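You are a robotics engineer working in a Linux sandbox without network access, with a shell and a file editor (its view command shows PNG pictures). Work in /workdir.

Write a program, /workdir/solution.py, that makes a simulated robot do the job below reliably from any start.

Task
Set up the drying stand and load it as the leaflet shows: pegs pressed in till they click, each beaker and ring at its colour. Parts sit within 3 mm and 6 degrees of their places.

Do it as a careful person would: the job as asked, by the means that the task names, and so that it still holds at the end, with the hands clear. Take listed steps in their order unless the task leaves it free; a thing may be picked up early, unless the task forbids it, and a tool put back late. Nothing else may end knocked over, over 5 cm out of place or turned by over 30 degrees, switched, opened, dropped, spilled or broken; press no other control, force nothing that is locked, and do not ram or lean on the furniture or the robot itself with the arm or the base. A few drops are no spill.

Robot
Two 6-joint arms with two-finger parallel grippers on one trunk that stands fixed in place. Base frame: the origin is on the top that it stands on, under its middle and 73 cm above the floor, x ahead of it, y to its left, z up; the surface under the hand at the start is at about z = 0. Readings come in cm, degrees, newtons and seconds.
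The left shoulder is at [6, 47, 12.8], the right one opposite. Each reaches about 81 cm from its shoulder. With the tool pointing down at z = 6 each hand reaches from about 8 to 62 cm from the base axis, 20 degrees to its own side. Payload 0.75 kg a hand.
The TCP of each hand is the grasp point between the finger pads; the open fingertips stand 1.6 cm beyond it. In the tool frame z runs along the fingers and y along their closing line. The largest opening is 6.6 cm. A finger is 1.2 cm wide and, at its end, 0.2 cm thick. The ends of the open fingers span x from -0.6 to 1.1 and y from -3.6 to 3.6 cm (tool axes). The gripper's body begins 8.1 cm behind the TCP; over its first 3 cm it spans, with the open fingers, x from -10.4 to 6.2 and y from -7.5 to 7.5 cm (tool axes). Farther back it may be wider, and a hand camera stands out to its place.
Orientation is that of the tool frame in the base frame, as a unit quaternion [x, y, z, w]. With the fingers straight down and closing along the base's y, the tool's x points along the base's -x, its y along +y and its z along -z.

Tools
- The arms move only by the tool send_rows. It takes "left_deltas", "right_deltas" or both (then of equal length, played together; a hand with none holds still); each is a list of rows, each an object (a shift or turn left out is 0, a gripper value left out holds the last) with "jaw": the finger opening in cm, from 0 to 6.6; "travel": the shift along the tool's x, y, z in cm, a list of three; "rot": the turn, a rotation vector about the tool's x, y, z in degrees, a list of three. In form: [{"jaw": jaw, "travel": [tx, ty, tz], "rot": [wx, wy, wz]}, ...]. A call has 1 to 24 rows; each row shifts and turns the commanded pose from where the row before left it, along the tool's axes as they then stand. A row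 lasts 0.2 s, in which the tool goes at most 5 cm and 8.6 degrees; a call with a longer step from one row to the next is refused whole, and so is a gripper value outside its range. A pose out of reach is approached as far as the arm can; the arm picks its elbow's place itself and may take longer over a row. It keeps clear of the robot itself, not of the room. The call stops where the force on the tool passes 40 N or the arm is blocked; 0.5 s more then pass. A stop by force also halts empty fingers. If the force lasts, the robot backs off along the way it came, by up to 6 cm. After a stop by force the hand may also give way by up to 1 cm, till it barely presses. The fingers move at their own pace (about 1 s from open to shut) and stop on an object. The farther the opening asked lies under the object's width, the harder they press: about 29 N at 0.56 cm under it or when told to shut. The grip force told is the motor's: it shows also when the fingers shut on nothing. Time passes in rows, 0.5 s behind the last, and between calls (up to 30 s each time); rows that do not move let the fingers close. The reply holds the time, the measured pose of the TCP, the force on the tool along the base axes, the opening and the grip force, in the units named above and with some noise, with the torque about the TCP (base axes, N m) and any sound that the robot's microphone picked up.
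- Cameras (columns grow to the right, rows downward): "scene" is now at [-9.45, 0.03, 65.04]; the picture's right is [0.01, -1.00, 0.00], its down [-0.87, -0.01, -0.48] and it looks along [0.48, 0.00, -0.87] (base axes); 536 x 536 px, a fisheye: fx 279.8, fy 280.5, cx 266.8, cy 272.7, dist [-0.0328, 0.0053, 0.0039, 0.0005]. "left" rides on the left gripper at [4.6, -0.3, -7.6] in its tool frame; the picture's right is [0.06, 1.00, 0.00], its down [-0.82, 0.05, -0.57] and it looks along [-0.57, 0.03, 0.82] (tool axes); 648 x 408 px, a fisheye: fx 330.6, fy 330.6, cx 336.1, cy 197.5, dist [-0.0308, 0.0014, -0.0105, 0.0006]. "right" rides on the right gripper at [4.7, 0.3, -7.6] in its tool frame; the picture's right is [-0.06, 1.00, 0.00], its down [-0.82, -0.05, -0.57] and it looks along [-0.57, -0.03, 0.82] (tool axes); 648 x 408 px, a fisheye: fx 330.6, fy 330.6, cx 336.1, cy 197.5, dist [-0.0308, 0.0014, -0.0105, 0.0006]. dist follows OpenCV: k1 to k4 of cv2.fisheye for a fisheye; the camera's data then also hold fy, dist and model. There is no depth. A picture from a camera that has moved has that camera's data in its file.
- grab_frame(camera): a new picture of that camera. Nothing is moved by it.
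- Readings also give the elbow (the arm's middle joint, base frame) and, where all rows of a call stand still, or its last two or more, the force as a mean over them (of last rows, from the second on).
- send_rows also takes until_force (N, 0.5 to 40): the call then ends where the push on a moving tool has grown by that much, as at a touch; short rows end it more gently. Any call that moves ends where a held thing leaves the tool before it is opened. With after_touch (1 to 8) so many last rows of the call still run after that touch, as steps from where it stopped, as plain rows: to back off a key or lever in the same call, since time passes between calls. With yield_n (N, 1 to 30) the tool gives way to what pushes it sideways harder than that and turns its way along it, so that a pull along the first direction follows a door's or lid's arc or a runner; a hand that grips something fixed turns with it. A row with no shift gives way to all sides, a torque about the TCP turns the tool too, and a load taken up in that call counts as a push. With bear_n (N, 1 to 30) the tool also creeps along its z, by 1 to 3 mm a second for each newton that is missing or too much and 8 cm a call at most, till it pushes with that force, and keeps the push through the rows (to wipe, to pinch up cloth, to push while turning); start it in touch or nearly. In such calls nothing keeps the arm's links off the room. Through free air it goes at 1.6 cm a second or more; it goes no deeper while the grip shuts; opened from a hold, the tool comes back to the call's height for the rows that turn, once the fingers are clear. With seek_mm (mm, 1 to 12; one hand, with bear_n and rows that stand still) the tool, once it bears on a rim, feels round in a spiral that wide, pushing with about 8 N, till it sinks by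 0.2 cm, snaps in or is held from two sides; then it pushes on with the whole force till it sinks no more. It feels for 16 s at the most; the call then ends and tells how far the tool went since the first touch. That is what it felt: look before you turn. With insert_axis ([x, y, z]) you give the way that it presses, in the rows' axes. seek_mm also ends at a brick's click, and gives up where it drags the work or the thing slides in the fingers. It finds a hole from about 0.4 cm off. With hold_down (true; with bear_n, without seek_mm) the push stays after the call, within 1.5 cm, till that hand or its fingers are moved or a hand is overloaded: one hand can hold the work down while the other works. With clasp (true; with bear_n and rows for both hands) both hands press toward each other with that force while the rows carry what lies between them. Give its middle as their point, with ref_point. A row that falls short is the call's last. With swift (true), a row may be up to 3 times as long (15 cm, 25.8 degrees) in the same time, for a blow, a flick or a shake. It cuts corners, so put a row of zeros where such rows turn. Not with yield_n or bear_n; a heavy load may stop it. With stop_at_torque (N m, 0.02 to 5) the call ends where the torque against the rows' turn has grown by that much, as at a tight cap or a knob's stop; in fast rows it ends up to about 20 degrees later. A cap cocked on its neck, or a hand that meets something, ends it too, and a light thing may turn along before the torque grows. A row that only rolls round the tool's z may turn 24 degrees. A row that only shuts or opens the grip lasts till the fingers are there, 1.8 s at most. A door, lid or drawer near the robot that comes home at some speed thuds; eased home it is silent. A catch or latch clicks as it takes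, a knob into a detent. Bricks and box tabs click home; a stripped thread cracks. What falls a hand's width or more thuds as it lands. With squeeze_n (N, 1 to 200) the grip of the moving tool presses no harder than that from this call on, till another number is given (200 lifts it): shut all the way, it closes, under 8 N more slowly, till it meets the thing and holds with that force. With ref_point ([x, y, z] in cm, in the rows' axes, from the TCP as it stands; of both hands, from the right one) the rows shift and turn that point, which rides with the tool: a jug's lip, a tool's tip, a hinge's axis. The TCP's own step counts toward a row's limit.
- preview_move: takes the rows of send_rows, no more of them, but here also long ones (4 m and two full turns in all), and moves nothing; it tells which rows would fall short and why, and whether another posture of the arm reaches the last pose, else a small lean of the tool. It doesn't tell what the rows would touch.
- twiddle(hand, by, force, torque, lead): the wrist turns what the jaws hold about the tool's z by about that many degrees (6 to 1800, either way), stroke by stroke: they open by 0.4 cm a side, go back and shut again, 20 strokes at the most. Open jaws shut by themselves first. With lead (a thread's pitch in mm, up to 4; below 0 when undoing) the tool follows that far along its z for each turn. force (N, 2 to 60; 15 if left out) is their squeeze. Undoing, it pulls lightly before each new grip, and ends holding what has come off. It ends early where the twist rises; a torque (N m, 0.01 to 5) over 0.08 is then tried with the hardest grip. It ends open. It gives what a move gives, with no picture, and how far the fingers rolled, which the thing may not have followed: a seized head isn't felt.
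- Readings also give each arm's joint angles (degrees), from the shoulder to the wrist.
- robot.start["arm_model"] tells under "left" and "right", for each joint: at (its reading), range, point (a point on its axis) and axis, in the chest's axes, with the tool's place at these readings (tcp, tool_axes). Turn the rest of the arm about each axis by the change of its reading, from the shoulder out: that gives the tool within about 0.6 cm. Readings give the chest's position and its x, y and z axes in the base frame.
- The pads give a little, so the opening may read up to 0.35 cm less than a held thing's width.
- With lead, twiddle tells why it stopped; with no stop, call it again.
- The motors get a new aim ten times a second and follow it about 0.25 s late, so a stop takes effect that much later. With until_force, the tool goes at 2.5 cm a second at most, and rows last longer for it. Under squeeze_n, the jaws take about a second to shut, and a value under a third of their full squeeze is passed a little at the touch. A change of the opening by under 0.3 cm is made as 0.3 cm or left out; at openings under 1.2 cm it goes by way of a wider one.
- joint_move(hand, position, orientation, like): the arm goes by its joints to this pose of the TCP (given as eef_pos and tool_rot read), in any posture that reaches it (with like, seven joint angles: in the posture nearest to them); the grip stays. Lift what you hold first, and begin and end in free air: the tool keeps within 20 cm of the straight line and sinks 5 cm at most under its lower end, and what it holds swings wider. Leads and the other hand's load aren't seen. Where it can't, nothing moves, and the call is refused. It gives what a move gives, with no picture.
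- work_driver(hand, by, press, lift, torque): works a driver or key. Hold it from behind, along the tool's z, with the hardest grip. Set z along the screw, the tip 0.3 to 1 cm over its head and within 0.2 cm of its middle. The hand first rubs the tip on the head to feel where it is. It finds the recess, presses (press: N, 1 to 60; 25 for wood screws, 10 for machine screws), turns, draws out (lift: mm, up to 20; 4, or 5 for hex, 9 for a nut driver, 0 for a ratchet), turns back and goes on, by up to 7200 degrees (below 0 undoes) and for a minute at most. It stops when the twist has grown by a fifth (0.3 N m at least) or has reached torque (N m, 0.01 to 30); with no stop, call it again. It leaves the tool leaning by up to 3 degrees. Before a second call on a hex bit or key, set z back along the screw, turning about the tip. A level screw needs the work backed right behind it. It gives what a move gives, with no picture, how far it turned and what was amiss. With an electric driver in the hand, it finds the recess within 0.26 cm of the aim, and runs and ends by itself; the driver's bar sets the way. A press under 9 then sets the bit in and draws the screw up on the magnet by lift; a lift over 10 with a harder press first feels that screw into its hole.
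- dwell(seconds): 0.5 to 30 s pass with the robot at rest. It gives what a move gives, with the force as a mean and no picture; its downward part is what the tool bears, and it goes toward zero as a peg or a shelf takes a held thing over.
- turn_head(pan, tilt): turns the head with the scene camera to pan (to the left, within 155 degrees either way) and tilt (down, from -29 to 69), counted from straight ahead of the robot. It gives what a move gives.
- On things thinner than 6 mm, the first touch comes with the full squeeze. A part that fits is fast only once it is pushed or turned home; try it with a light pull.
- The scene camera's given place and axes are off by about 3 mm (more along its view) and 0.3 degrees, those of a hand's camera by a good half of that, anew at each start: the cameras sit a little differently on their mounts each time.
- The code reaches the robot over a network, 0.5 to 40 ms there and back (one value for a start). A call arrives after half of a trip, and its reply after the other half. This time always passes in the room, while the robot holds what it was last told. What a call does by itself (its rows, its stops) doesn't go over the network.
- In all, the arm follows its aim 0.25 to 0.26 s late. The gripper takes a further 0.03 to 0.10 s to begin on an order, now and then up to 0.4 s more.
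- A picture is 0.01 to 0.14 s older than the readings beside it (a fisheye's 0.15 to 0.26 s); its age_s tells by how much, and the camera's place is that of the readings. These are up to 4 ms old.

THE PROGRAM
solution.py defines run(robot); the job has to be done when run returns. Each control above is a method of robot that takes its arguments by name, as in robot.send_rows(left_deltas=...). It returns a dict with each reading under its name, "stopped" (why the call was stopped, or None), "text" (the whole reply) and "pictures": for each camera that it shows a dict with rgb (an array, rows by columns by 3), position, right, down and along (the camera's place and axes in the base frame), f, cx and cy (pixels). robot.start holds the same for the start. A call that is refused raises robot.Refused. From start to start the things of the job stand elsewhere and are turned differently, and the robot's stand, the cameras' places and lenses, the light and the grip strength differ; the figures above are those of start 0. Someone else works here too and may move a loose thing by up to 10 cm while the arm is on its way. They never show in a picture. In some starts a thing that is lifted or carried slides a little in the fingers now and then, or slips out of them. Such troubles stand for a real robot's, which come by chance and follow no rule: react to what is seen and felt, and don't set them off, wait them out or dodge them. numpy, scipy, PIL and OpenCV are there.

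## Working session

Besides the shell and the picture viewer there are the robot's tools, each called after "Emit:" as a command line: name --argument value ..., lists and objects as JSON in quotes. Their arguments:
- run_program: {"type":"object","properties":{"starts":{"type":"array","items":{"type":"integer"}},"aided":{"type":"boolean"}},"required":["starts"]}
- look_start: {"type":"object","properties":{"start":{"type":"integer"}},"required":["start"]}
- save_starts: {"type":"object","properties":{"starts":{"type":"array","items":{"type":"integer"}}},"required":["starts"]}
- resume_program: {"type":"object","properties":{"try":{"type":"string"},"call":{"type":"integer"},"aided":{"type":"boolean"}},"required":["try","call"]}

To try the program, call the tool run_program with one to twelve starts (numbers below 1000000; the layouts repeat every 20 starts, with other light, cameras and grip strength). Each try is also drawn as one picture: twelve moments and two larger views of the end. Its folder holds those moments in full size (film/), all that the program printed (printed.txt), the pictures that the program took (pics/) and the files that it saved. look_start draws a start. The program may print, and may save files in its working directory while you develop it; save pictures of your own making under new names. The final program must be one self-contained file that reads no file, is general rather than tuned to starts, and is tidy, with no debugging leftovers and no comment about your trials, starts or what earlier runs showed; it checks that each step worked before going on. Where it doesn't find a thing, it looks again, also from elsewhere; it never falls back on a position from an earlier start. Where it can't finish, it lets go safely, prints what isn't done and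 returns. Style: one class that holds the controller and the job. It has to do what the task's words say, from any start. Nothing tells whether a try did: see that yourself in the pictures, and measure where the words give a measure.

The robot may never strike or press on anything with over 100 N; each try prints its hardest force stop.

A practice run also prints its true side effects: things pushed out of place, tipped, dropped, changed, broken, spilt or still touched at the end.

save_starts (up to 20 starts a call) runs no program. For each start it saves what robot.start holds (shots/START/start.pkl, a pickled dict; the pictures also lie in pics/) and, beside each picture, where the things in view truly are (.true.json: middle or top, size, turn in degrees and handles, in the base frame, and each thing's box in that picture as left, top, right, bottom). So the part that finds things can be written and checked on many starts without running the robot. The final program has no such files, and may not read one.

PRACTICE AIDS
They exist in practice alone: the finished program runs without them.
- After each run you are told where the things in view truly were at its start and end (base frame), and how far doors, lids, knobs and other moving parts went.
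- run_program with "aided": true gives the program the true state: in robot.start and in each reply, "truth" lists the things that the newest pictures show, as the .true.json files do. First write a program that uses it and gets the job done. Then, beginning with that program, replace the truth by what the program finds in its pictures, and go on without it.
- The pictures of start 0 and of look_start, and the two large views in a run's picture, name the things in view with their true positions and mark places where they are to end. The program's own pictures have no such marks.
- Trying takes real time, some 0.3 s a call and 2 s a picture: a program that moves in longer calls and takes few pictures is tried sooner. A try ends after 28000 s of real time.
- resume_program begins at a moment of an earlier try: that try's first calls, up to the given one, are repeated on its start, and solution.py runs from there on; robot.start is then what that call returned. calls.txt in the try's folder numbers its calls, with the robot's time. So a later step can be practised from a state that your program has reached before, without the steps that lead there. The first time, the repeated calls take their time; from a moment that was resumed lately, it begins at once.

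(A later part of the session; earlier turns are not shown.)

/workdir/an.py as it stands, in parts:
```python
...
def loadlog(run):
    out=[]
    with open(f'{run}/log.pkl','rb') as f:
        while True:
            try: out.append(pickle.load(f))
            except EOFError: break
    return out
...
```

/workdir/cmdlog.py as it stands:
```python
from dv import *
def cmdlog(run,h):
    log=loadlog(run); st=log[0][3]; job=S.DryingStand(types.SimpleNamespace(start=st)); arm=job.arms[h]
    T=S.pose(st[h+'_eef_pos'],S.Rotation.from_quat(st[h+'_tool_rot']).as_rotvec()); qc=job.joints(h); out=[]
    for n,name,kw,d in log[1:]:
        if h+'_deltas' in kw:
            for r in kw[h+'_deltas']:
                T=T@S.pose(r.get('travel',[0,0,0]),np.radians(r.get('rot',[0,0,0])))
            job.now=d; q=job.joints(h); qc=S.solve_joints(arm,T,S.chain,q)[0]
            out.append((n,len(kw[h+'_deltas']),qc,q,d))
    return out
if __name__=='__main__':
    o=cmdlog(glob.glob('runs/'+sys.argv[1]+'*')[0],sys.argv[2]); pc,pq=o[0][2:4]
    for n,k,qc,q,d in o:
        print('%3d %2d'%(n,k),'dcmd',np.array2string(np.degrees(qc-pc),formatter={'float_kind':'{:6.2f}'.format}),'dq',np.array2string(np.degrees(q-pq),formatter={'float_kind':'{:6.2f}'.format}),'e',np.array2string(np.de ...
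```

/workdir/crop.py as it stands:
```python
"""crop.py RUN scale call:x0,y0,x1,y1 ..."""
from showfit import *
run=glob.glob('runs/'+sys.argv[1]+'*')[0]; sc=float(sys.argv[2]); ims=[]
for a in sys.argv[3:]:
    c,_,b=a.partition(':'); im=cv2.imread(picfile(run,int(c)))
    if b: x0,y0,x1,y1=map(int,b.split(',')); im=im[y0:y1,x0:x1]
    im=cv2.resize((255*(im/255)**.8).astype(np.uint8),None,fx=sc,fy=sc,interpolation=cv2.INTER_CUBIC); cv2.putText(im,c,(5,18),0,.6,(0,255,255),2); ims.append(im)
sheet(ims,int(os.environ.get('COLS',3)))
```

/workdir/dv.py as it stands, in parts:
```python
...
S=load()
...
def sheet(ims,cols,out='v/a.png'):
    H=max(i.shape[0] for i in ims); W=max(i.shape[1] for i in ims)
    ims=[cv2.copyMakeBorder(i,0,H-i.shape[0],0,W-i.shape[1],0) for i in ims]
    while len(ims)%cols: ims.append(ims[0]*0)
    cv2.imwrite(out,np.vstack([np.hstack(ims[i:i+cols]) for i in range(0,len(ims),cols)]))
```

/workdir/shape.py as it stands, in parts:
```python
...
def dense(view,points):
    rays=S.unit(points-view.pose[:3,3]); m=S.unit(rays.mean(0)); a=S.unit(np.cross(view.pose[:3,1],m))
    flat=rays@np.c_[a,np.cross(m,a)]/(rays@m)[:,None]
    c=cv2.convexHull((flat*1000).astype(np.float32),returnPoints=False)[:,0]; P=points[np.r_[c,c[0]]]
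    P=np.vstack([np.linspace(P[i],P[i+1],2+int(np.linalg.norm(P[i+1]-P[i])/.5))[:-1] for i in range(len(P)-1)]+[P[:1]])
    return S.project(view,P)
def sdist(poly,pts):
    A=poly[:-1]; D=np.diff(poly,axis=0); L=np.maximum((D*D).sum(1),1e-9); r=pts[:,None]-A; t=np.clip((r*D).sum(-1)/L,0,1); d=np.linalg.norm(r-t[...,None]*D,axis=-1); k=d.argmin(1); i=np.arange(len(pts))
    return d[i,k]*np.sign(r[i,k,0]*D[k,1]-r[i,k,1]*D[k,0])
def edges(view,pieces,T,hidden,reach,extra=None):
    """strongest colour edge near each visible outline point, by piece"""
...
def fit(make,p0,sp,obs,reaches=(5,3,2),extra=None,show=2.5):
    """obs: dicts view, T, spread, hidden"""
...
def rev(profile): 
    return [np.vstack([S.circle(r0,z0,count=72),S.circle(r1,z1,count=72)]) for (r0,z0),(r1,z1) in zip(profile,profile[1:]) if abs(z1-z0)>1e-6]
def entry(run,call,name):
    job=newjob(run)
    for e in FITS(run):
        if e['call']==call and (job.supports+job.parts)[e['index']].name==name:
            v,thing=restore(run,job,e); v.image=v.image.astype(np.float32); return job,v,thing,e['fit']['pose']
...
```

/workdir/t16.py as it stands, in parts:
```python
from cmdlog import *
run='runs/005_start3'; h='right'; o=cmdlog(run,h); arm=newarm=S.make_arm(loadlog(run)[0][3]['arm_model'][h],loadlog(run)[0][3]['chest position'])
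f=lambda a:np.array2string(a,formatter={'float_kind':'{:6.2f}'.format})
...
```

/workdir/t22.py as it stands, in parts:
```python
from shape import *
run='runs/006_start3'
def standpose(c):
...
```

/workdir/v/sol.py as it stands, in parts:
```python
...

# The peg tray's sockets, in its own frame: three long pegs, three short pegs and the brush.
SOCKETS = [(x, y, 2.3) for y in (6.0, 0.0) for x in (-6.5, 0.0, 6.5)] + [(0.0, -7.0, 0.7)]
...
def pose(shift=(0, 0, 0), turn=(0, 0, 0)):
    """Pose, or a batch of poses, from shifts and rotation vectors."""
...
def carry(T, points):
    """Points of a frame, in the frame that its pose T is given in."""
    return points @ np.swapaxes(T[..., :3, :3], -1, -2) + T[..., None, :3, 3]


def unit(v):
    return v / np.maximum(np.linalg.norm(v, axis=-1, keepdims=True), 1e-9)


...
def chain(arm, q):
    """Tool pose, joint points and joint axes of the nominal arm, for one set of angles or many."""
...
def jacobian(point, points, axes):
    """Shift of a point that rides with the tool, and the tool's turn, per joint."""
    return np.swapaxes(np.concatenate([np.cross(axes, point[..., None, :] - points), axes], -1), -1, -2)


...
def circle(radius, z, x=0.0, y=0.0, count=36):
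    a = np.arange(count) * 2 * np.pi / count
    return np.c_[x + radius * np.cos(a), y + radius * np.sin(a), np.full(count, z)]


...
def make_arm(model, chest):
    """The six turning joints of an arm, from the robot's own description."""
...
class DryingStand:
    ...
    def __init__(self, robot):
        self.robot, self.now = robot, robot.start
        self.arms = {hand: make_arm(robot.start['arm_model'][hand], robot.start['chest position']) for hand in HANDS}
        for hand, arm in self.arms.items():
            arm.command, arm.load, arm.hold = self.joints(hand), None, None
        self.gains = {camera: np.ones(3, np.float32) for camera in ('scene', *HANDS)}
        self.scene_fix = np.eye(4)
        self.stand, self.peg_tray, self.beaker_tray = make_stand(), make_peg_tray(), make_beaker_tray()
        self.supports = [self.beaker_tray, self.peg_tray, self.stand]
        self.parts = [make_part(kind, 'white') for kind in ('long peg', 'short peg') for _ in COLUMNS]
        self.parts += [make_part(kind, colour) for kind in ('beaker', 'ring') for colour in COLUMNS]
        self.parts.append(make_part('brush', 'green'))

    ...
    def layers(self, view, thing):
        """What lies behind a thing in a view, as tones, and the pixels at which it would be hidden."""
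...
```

View /workdir/v/a.png

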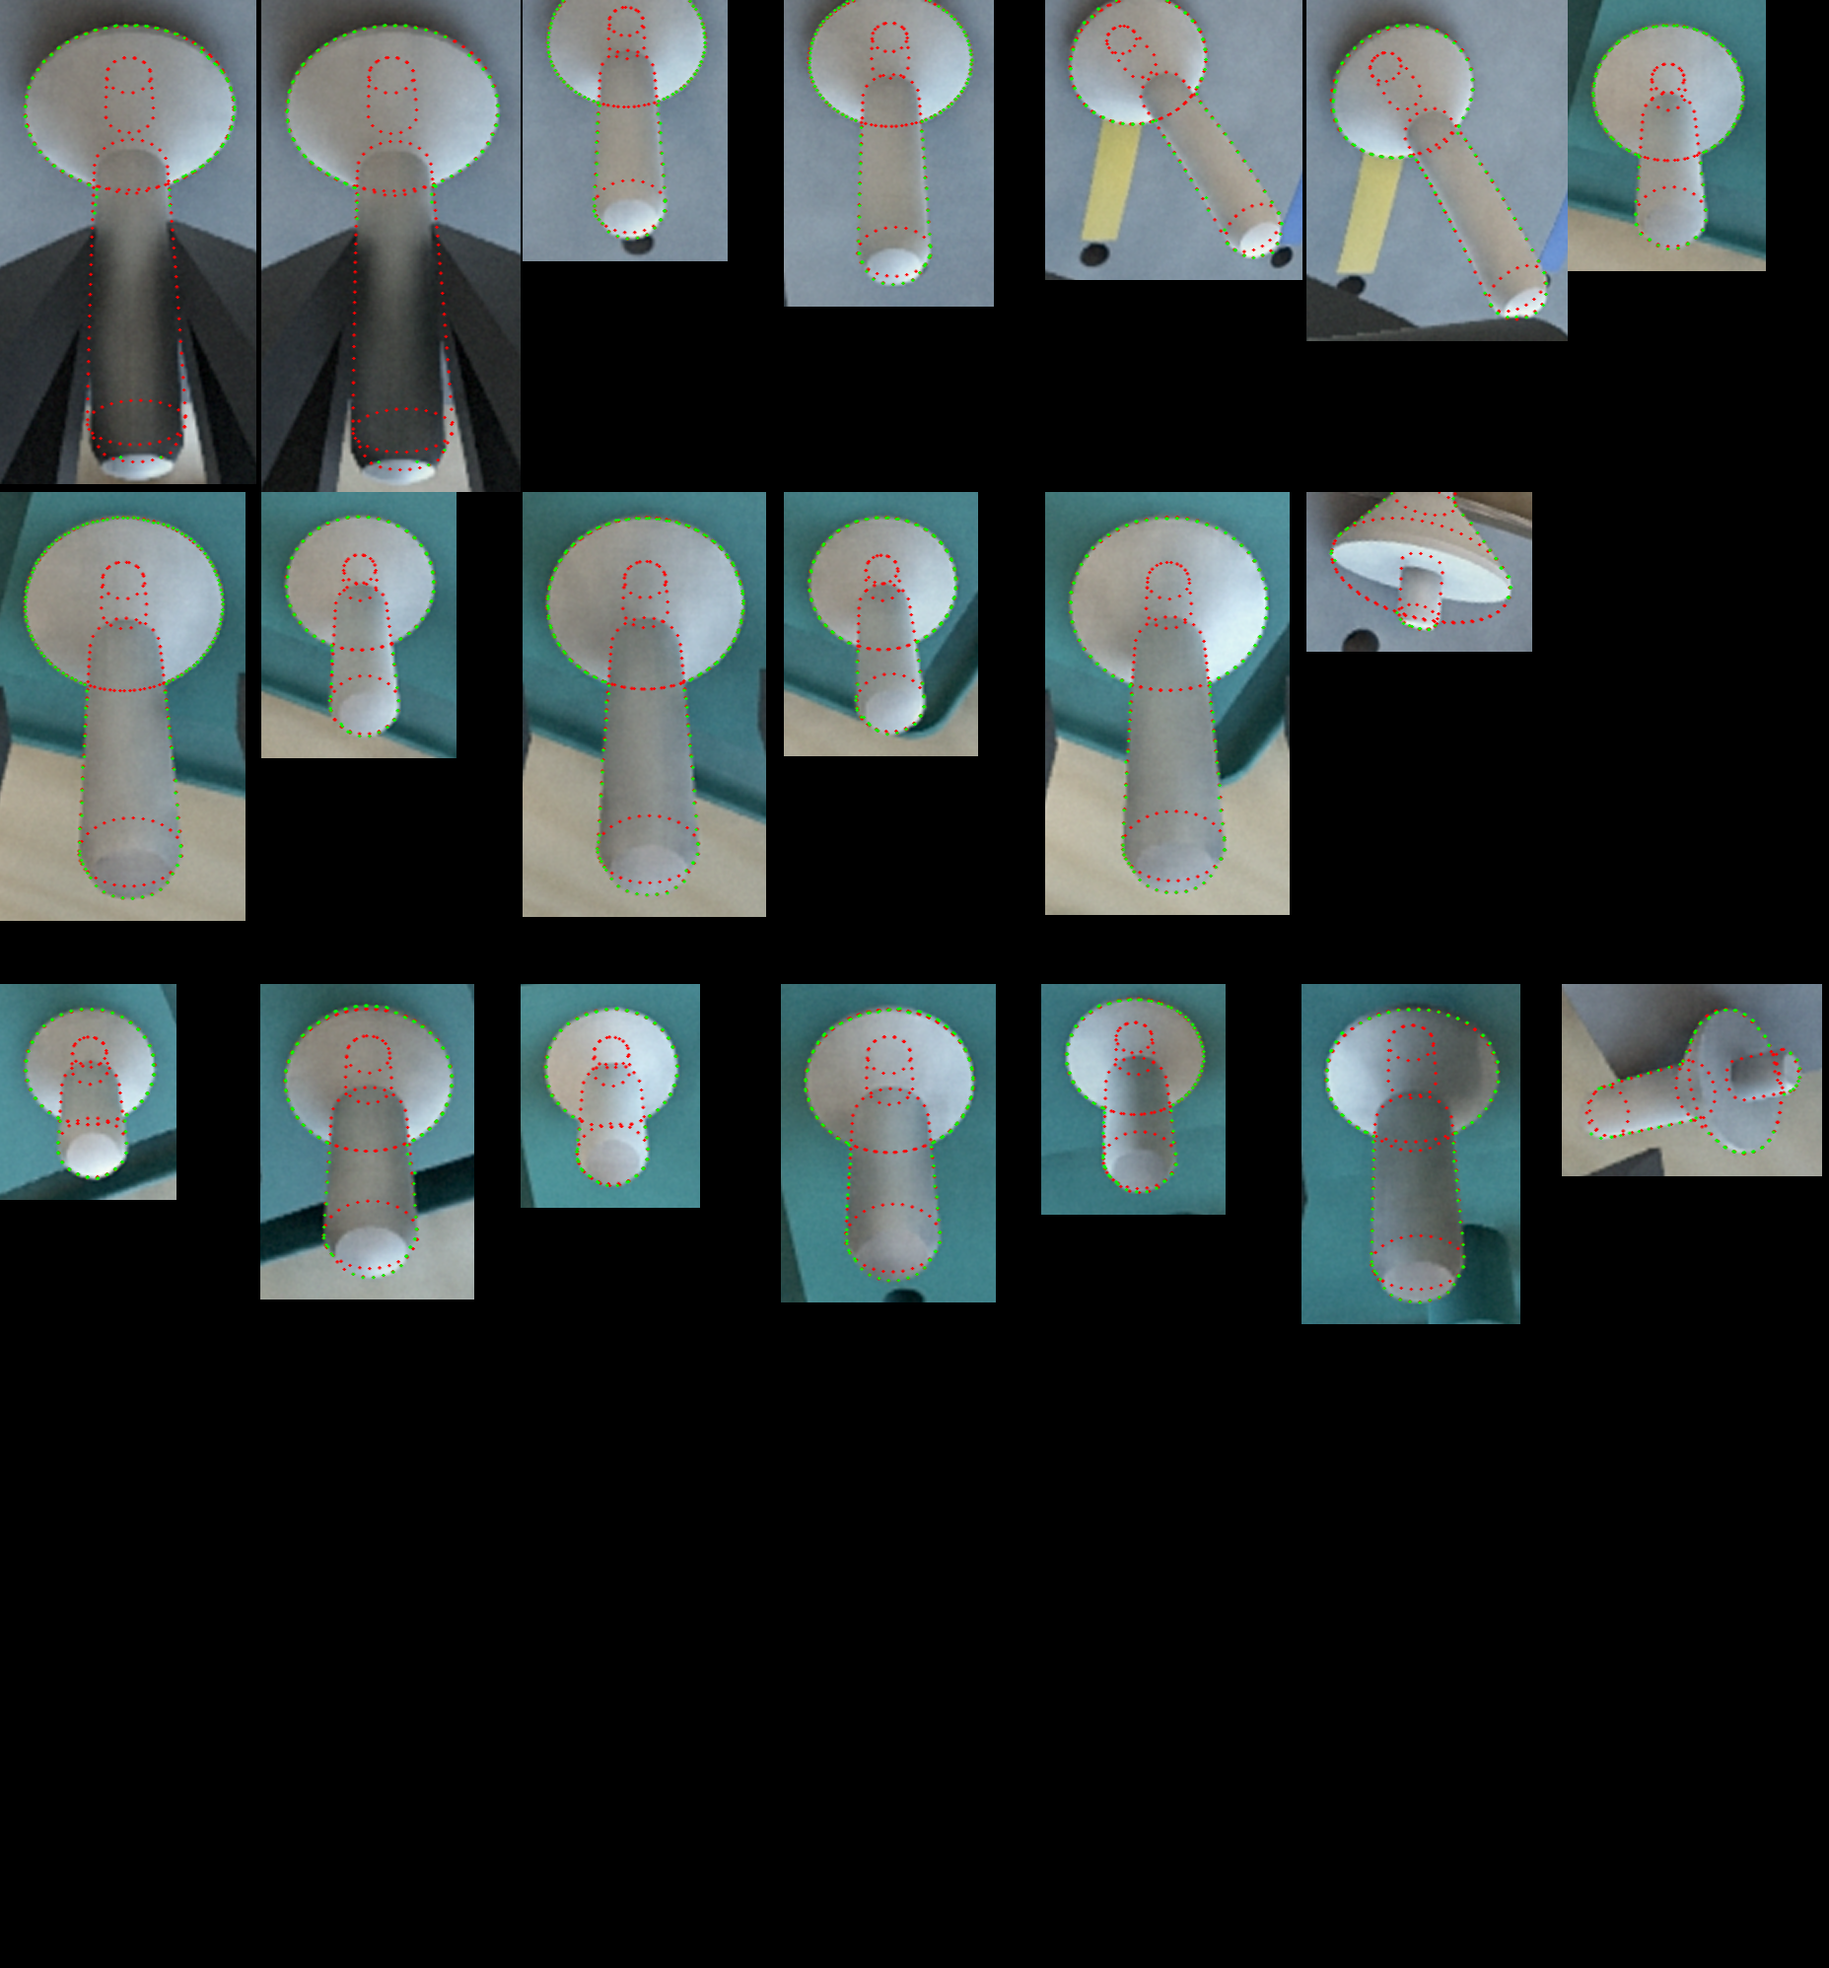

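```bash
cd /workdir && cat > t23.py <<'E'
from shape import *
import io,contextlib
run='runs/006_start3'
for name,calls,p0 in (('long peg',(40,42,61,67,84,86),[1.9,.2,.6,1.7,6.2,.45,6.5]),('short peg',(102,105,123,127,145,147),[1.45,.2,.6,1.2,3.8,.45,4.1])):
  for th in (.05,.15,.2,.3):
    obs=[]
    for c in calls:
        job,v,_,T=entry(run,c,name); obs.append(dict(view=v,T=T@S.pose((0,0,-.2-th/2)),spread=np.array([.3,.3,.3,.01,.01,1e-4]),hidden=v.blind,name=c))
    make=lambda p: rev([(p[0],0),(p[0],p[1]),(p[2],p[3]),(p[2],p[4]),(p[5],p[6])])
    p=list(p0); p[1]=th; p[4]+=th/2; p[6]+=th/2
    b=io.StringIO()
    with contextlib.redirect_stdout(b): p,Ts=fit(make,p,[.001,.001,.05,.001,.2,.1,.2],obs,(3,2),show=2)
    rr=[]
    for o,T in zip(obs,Ts):
        E=edges(o['view'],make(p),T,o['hidden'],2); rr+=[sdist(dense(o['view'],S.carry(T,pc)),e) for pc,e in zip(make(p)[:1],E)]
    rr=np.concatenate(rr); print(name,th,p,'rms %.3f'%np.sqrt(np.mean(np.minimum(rr**2,1))),len(rr),np.array([T[2,3] for T in Ts]))
E
python3 t23.py; COLS=3 python3 crop.py 006 7 78:270,25,410,90 76:480,10,590,75 162:275,55,360,140
```

```text
long peg 0.05 [1.9  0.05 0.6  1.7  6.21 0.45 6.52] rms 0.220 265 [2.09 2.04 2.1  2.09 2.11 2.06]
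long peg 0.15 [1.9  0.15 0.61 1.7  6.27 0.45 6.59] rms 0.278 266 [1.97 1.92 1.98 1.97 2.   1.94]
long peg 0.2 [1.9  0.2  0.61 1.7  6.31 0.46 6.63] rms 0.302 266 [1.9  1.86 1.89 1.91 1.91 1.88]
long peg 0.3 [1.9  0.3  0.61 1.7  6.39 0.46 6.71] rms 0.388 266 [1.75 1.74 1.76 1.79 1.77 1.76]
short peg 0.05 [1.45 0.05 0.6  1.2  3.85 0.45 4.15] rms 0.421 217 [2.14 2.09 2.05 2.16 2.08 2.04]
short peg 0.15 [1.45 0.15 0.6  1.2  3.93 0.44 4.24] rms 0.358 208 [1.99 1.96 1.92 2.03 1.94 1.93]
short peg 0.2 [1.45 0.2  0.61 1.2  3.97 0.44 4.29] rms 0.363 206 [1.91 1.89 1.83 1.96 1.87 1.87]
short peg 0.3 [1.45 0.3  0.61 1.2  4.06 0.45 4.37] rms 0.383 196 [1.75 1.74 1.67 1.82 1.77 1.72]
```

View /workdir/v/a.png

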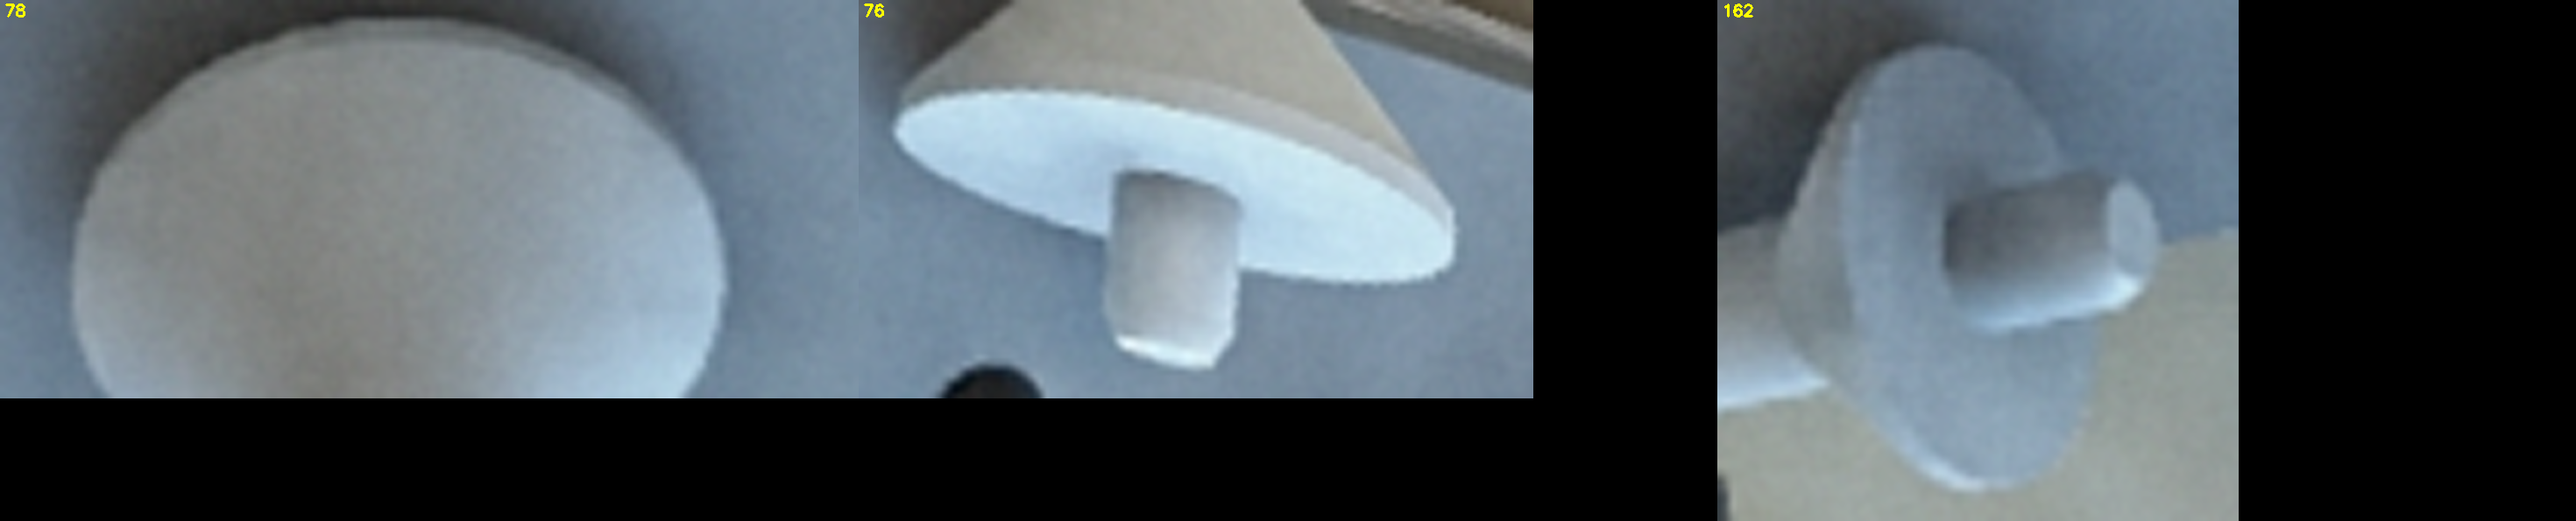

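```bash
cd /workdir && cat > t24.py <<'E'
from shape import *
run='runs/006_start3'
obs=[]
for c,n in ((165,'pink'),(165,'blue'),(165,'yellow'),(167,'pink'),(170,'pink'),(192,'blue'),(196,'blue'),(220,'yellow'),(224,'yellow')):
    job,v,_,T=entry(run,c,n+' beaker'); obs.append(dict(view=v,T=T,spread=np.array([.3,.3,.1,.005,.005,1e-4]),hidden=job.layers(v,_)[1],name=(c,n)))
make=lambda p: rev([(p[0],0),(p[1],p[2]),(p[1]-p[3],p[2]+p[3])])
fit(make,[2.55,2.15,7.7,.1],[.1,.1,.02,.001],obs,(6,3,2),show=1.5); a=cv2.imread('v/a.png')
obs=[]
for c,n in ((165,'pink'),(165,'yellow'),(269,'yellow'),(272,'yellow'),(274,'yellow'),(298,'blue'),(300,'blue'),(296,'blue')):
    r=entry(run,c,n+' ring')
    if r: job,v,_,T=r; obs.append(dict(view=v,T=T,spread=np.array([.3,.3,.1,.005,.005,1e-4]),hidden=v.blind,name=(c,n)))
make=lambda p: rev([(p[0],0),(p[0],p[1])])+[S.circle(p[2],p[1],count=72)]
fit(make,[2.25,1.6,1.8],[.1,.1,.1],obs,(6,3,2),extra=1,show=1.5); b=cv2.imread('v/a.png'); sheet([a,b],1)
E
COLS=9 python3 t24.py; cp v/a.png v/b.png; COLS=4 python3 crop.py 006 0.7 324 328 330 335 338 340 350 354
```

```text
params [2.624, 2.159, 7.669, 0.1] 
  sd [0.008, 0.007, 0.016, 0.001]
(165, 'pink') 56 med 0.27 [ 1.14 -0.88 -0.67 -0.15  0.    0.  ]
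(165, 'blue') 73 med 0.24 [ 1.99 -0.78 -0.71 -0.15 -0.23 -0.  ]
(165, 'yellow') 55 med 0.24 [ 0.4   0.99 -0.41 -0.11 -0.2   0.  ]
(167, 'pink') 105 med 0.21 [ 1.18 -1.46 -0.12 -0.08  0.05 -0.  ]
(170, 'pink') 129 med 0.27 [ 0.1  -0.49  0.78 -0.29  0.18 -0.  ]
(192, 'blue') 112 med 0.21 [ 1.6  -1.31 -0.61 -0.08  0.06  0.  ]
(196, 'blue') 170 med 0.23 [ 2.59 -1.12 -0.67 -0.1  -0.1  -0.  ]
(220, 'yellow') 122 med 0.25 [ 1.56 -0.48 -0.03 -0.19 -0.06 -0.  ]
(224, 'yellow') 174 med 0.24 [ 0.81  0.14  1.1  -0.18 -0.32 -0.  ]
params [2.18, 1.62, 1.816] 
  sd [0.007, 0.012, 0.006]
(165, 'pink') 62 med 0.23 [ 0.19  0.4  -0.22  0.05 -0.01 -0.  ]
(165, 'yellow') 58 med 0.17 [ 0.02 -0.23 -0.91  0.01 -0.   -0.  ]
(269, 'yellow') 120 med 0.26 [ 0.31 -0.11 -0.33  0.1   0.15 -0.  ]
(272, 'yellow') 143 med 0.25 [-0.23  0.14  0.2  -0.13  0.1   0.  ]
(274, 'yellow') 114 med 0.24 [-1.12  0.73  1.72  0.32  0.41 -0.  ]
(298, 'blue') 141 med 0.25 [-0.36  0.2   0.38 -0.06 -0.03 -0.  ]
(300, 'blue') 119 med 0.20 [-1.28  0.53  1.72  0.11  0.35 -0.  ]
(296, 'blue') 119 med 0.22 [-0.1  -0.21 -0.2   0.03  0.13 -0.  ]
```

View /workdir/v/b.png

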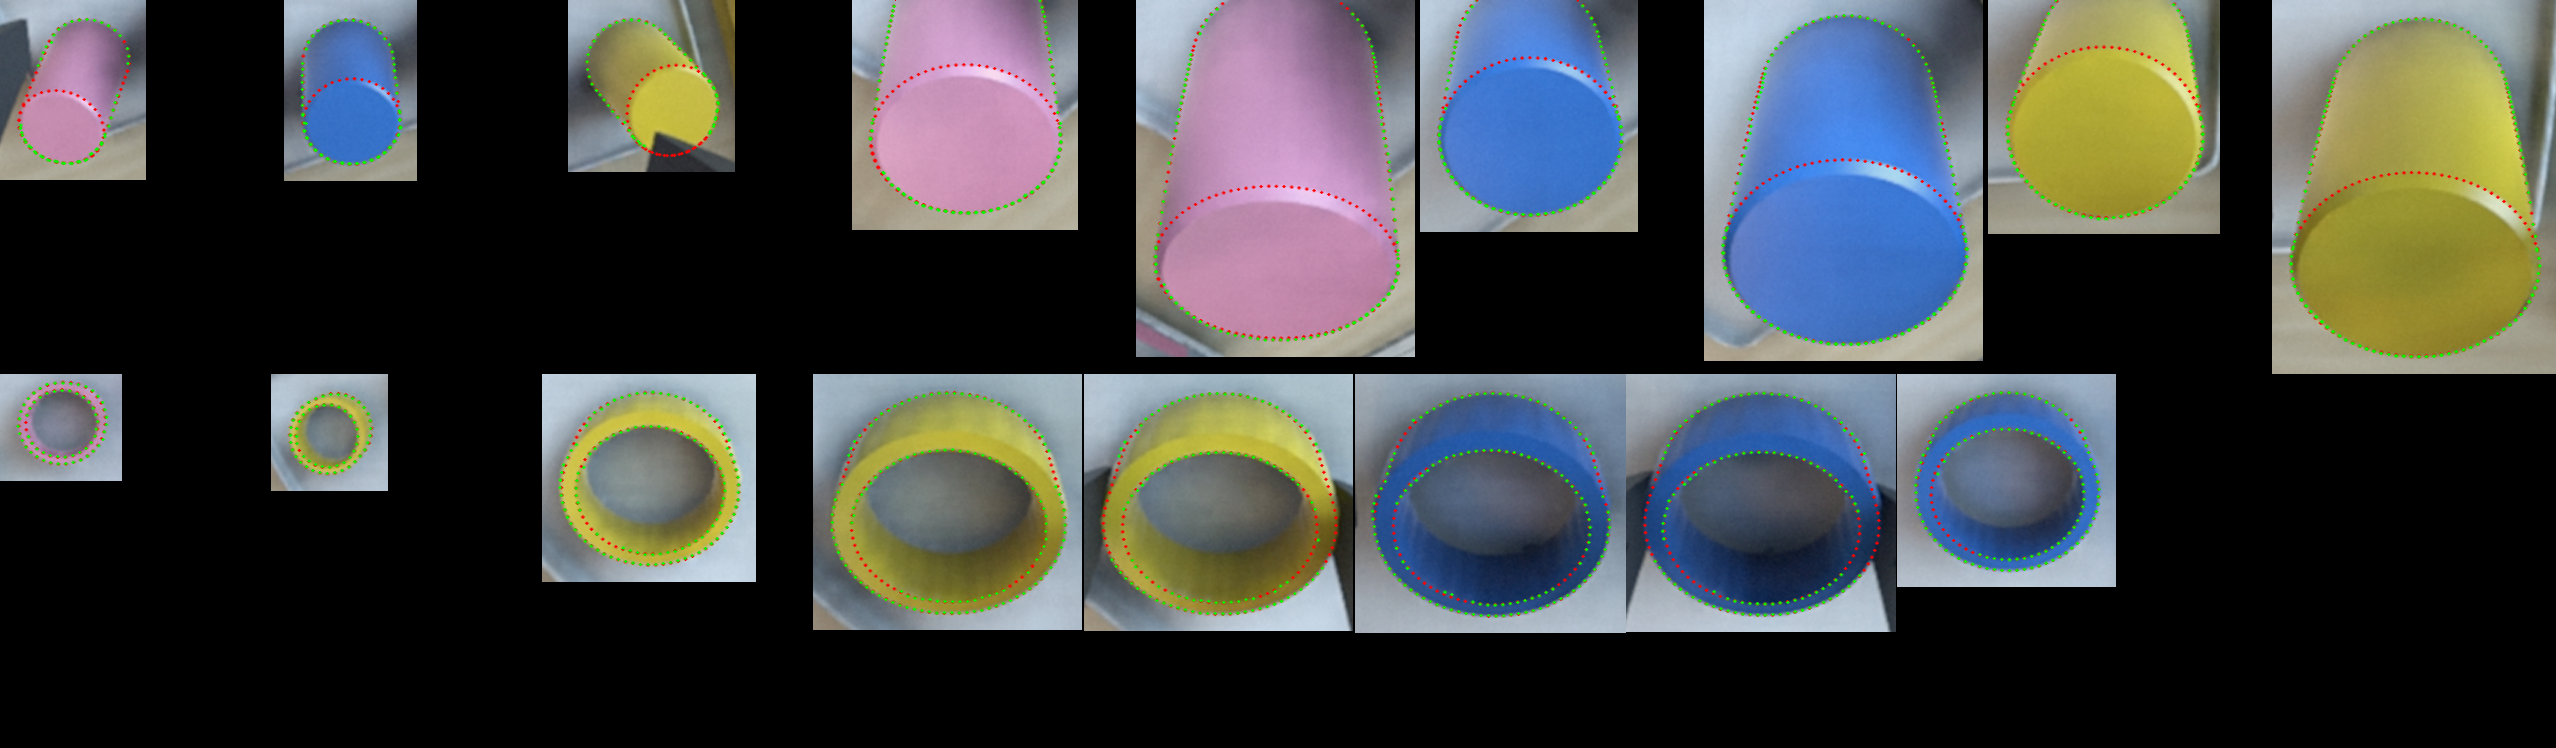

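View /workdir/v/a.png

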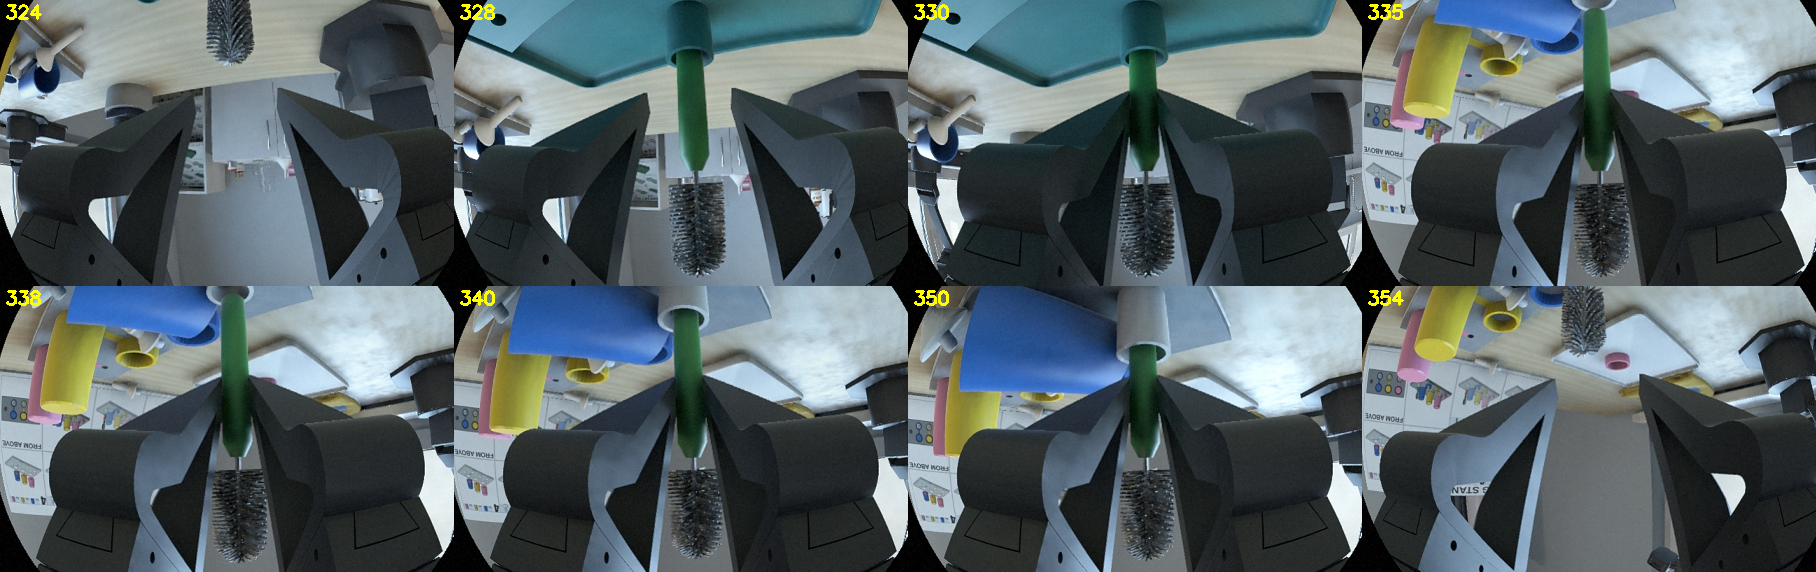

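```bash
cd /workdir && cat > t25.py <<'E'
from cmdlog import *
run='runs/005_start3'; h='right'; o=cmdlog(run,h); st=loadlog(run)[0][3]; arm=S.make_arm(st['arm_model'][h],st['chest position'])
def design(mode,q,e):
    T,p,a=S.chain(arm,q); J=S.jacobian(T[:3,3],p,a); J[:3]/=100
    if mode=='ls': A=np.linalg.pinv(J[:3].T)
    if mode=='three': A=np.c_[np.linalg.inv(J[:3,:3].T),np.zeros((3,3))]
    if mode=='full': A=np.linalg.inv(J.T)[:3]
    return -A*e
for mode in ('ls','three','full'):
    X=[];Y=[]
    for a,b in zip(o,o[1:]):
        if b[1]==2 and np.degrees(b[3][2])>50:
            X.append(design(mode,b[3],(b[2]-b[3])-(a[2]-a[3]))); Y.append(np.subtract(b[4][h+'_ft_force'],a[4][h+'_ft_force']))
    X=np.vstack(X);Y=np.concatenate(Y); k=np.linalg.lstsq(X,Y,rcond=None)[0]; print(mode,len(Y),k,'rms',np.std(Y),np.std(Y-X@k))
for a,b in zip(o,o[1:]):
    if b[0]>=40:
        T,p,ax=S.chain(arm,b[3]); J=S.jacobian(T[:3,3],p,ax); F=np.array(b[4][h+'_ft_force']); r=S.unit((T[:3,3]-arm.points[0])*[1,1,0]); t=np.cross(S.UP,r); M=np.array(b[4][h+'_moment'])
        if b[0]<58 or 70<=b[0]<79: print(b[0],'q3 %.0f'%np.degrees(b[3][2]),'e',np.degrees(b[2]-b[3]),'F r,t,z',np.array([F@r,F@t,F[2]]),'M',np.array([M@r,M@t,M[2]]))
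E
python3 t25.py
```

```text
ls 120 [     65.51     199.73     441.9      146.11     546.64 -110202.33] rms 5.0271097699263425 2.8576202124211356
three 120 [ 50.37 151.45 173.37   0.     0.     0.  ] rms 5.0271097699263425 3.4555185438066642
full 120 [  42.81  132.52  153.73 -330.79 -326.21  -20.55] rms 5.0271097699263425 2.6212696174160213
40 q3 69 e [-0.2   0.18  0.66  0.46 -0.34 -0.08] F r,t,z [1.65 0.16 4.4 ] M [-0.12  0.32  0.01]
41 q3 70 e [-0.28 -0.69  0.49  0.45 -0.23 -0.18] F r,t,z [10.96  0.93  1.9 ] M [-0.04  0.27 -0.03]
42 q3 70 e [ 0.12 -0.95 -0.05  0.44 -0.24 -0.09] F r,t,z [-0.58  0.   -3.7 ] M [-0.08  0.01  0.  ]
43 q3 69 e [ 0.14 -1.22 -0.06  0.28 -0.21 -0.09] F r,t,z [ 7.6   0.31 -1.7 ] M [-0.09  0.32  0.  ]
44 q3 70 e [-0.37 -1.33 -0.1   0.26 -0.14 -0.09] F r,t,z [ 5.69 -0.01 -5.2 ] M [ 0.08  0.12 -0.02]
45 q3 69 e [-0.2  -1.3   0.46  0.26 -0.21  0.01] F r,t,z [12.26  0.92 -2.5 ] M [-0.03 -0.11  0.01]
46 q3 69 e [ 0.15 -1.31  0.48  0.25 -0.18  0.01] F r,t,z [ 9.93  0.3  -2.8 ] M [-0.   -0.17  0.01]
47 q3 69 e [-0.31 -1.31  0.53  0.25 -0.19 -0.19] F r,t,z [15.17  1.07 -0.5 ] M [-0.04  0.05  0.01]
48 q3 69 e [-0.37 -1.31  0.57  0.25 -0.19 -0.19] F r,t,z [15.66  1.02 -0.4 ] M [-0.03  0.1   0.03]
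49 q3 63 e [-0.02 -0.02  0.24  0.32 -0.59 -0.08] F r,t,z [-10.34  -1.03  -1.8 ] M [-0.03  0.19 -0.01]
50 q3 67 e [-0.04  0.31  0.52  0.47 -0.5  -0.15] F r,t,z [-1.39  0.02  3.7 ] M [-0.13  0.24  0.  ]
51 q3 68 e [-0.06  0.46  0.41  0.47 -0.22 -0.15] F r,t,z [1.33 1.1  4.6 ] M [-0.06  0.29 -0.01]
52 q3 68 e [-0.05  0.27  0.41  0.37 -0.26 -0.14] F r,t,z [2.01 0.1  3.2 ] M [-0.11  0.28 -0.06]
53 q3 68 e [-0.03 -1.17 -0.07  0.29 -0.22 -0.14] F r,t,z [ 3.08  0.26 -3.6 ] M [-0.13  0.2  -0.02]
54 q3 68 e [ 0.17 -1.36  0.42  0.25 -0.27 -0.04] F r,t,z [15.14  0.79 -1.3 ] M [-0.02 -0.    0.  ]
55 q3 68 e [-0.17 -1.18 -0.13  0.28  0.13 -0.04] F r,t,z [15.73  1.43 -0.4 ] M [ 0.03  0.28 -0.03]
56 q3 68 e [-0.02 -1.16 -0.    0.57  0.16 -0.34] F r,t,z [17.16  0.68 -0.4 ] M [ 0.07  0.12 -0.07]
57 q3 68 e [-0.19 -1.14 -0.54  0.37  0.24 -0.14] F r,t,z [ 8.14  1.86 -2.7 ] M [ 0.06  0.32 -0.02]
70 q3 75 e [ 0.23  0.26  0.58  0.17 -0.1   0.05] F r,t,z [0.88 0.14 4.1 ] M [ 0.05  0.26 -0.02]
71 q3 75 e [-0.15  0.19  0.59  0.19  0.03  0.15] F r,t,z [1.26 0.65 3.9 ] M [-0.05  0.15  0.01]
72 q3 75 e [ 0.23 -1.34  0.53  0.17  0.08  0.05] F r,t,z [13.08 -0.25 -1.4 ] M [-0.02 -0.1   0.05]
73 q3 75 e [ 0.14 -1.51  0.58  0.18  0.03 -0.05] F r,t,z [12.83  0.42 -2.3 ] M [ 0.02 -0.34  0.03]
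74 q3 75 e [-0.28 -1.33  0.43  0.18  0.17 -0.05] F r,t,z [17.17  1.05 -0.2 ] M [0.1  0.28 0.  ]
75 q3 75 e [-0.23  0.15  0.28  0.16  0.2  -0.15] F r,t,z [ 4.81 -0.37  3.6 ] M [ 0.07  0.25 -0.02]
76 q3 75 e [ 0.19  0.14 -0.07  0.16  0.2   0.05] F r,t,z [-6.04 -0.14 -0.8 ] M [-0.12 -0.07  0.01]
77 q3 75 e [ 0.17  0.13 -0.22  0.19  0.21  0.05] F r,t,z [-10.15  -1.11  -2.2 ] M [-0.09 -0.32 -0.01]
78 q3 75 e [ 0.17  0.14  0.22  0.19 -0.2   0.05] F r,t,z [-11.94  -0.66  -1.  ] M [-0.09 -0.25  0.04]
```

```bash
cd /workdir && cat > t26.py <<'E'
from cmdlog import *
import itertools
run='runs/005_start3'; h='right'; log=loadlog(run); o=[x for x in cmdlog(run,h) if 39<=x[0]<99]; st=log[0][3]; arm=S.make_arm(st['arm_model'][h],st['chest position'])
KW={n:kw for n,name,kw,d in log}
Js=[]
for n,k,qc,q,d in o:
    T,p,a=S.chain(arm,q); J=S.jacobian(T[:3,3],p,a); J[:3]/=100; Js.append(J)
def sim(tp,tr,w,lam,iters=60):
    """linearised: x = real command - exact command"""
    x=np.zeros(6); out=[]; prev=None
    for (n,k,qc,q,d),J in zip(o,Js):
        if prev is not None:
            move=k-1 if k==2 else max(k-1,1); W=np.r_[1,1,1,w,w,w]; JW=J*W[:,None]; G=JW.T@np.linalg.inv(JW@JW.T+lam**2*np.eye(6))*W
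            for s in range(2*k+5):
                if s<2*move: x=x-(qc-prev)/(2*move)
                for it in range(iters):
                    err=-J@x
                    if np.linalg.norm(err[:3])<tp and np.linalg.norm(err[3:])<tr: break
                    x=x+G@err
        prev=qc; out.append(x)
    return out
def score(xs,mode='ls'):
    X=[];Y=[]
    for i in range(1,len(o)):
        if o[i][1]==2:
            J=Js[i]; A=np.linalg.pinv(J[:3].T) if mode=='ls' else np.linalg.inv(J.T)[:3]
            de=(o[i][2]+xs[i]-o[i][3])-(o[i-1][2]+xs[i-1]-o[i-1][3]); X.append((-A*de)[:,:5]); Y.append(np.subtract(o[i][4][h+'_ft_force'],o[i-1][4][h+'_ft_force']))
    X=np.vstack(X);Y=np.concatenate(Y); k=np.linalg.lstsq(X,Y,rcond=None)[0]; return np.std(Y-X@k),k
print(score([np.zeros(6)]*len(o))); R=[]
for tp,tr,w,lam in itertools.product((1e-4,2e-4,5e-4,1e-3,2e-3),(.001,.002,.005,.01,.02),(.1,.3,1),(.01,.03,.1)):
    xs=sim(tp,tr,w,lam,20)
    for m in ('ls','full'): R.append((*score(xs,m),m,tp,tr,w,lam))
for r in sorted(R,key=lambda r:r[0])[:10]: print(r)
E
time python3 t26.py
```

```text
(np.float64(4.329929322883975), array([ 59.76, 213.93, 343.41, 173.66, 476.48]))
(np.float64(3.7620730205548445), array([  35.52,  130.45,  110.9 , -435.42, -348.08]), 'full', 0.0005, 0.001, 0.3, 0.03)
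(np.float64(3.7620730205548445), array([  35.52,  130.45,  110.9 , -435.42, -348.08]), 'full', 0.0005, 0.002, 0.3, 0.03)
(np.float64(3.7620730205548445), array([  35.52,  130.45,  110.9 , -435.42, -348.08]), 'full', 0.0005, 0.005, 0.3, 0.03)
(np.float64(3.7620730205548445), array([  35.52,  130.45,  110.9 , -435.42, -348.08]), 'full', 0.0005, 0.01, 0.3, 0.03)
(np.float64(3.7620730205548445), array([  35.52,  130.45,  110.9 , -435.42, -348.08]), 'full', 0.0005, 0.02, 0.3, 0.03)
(np.float64(3.7620730205548445), array([  35.52,  130.45,  110.9 , -435.42, -348.08]), 'full', 0.001, 0.001, 0.3, 0.03)
(np.float64(3.7620730205548445), array([  35.52,  130.45,  110.9 , -435.42, -348.08]), 'full', 0.002, 0.001, 0.3, 0.03)
(np.float64(3.7656753519653474), array([  35.69,  129.02,  108.26, -435.13, -342.51]), 'full', 0.0005, 0.001, 0.1, 0.01)
(np.float64(3.7656753519653474), array([  35.69,  129.02,  108.26, -435.13, -342.51]), 'full', 0.001, 0.001, 0.1, 0.01)
(np.float64(3.7656753519653474), array([  35.69,  129.02,  108.26, -435.13, -342.51]), 'full', 0.002, 0.001, 0.1, 0.01)
real	0m2.658s
user	0m2.751s
sys	0m0.078s
```

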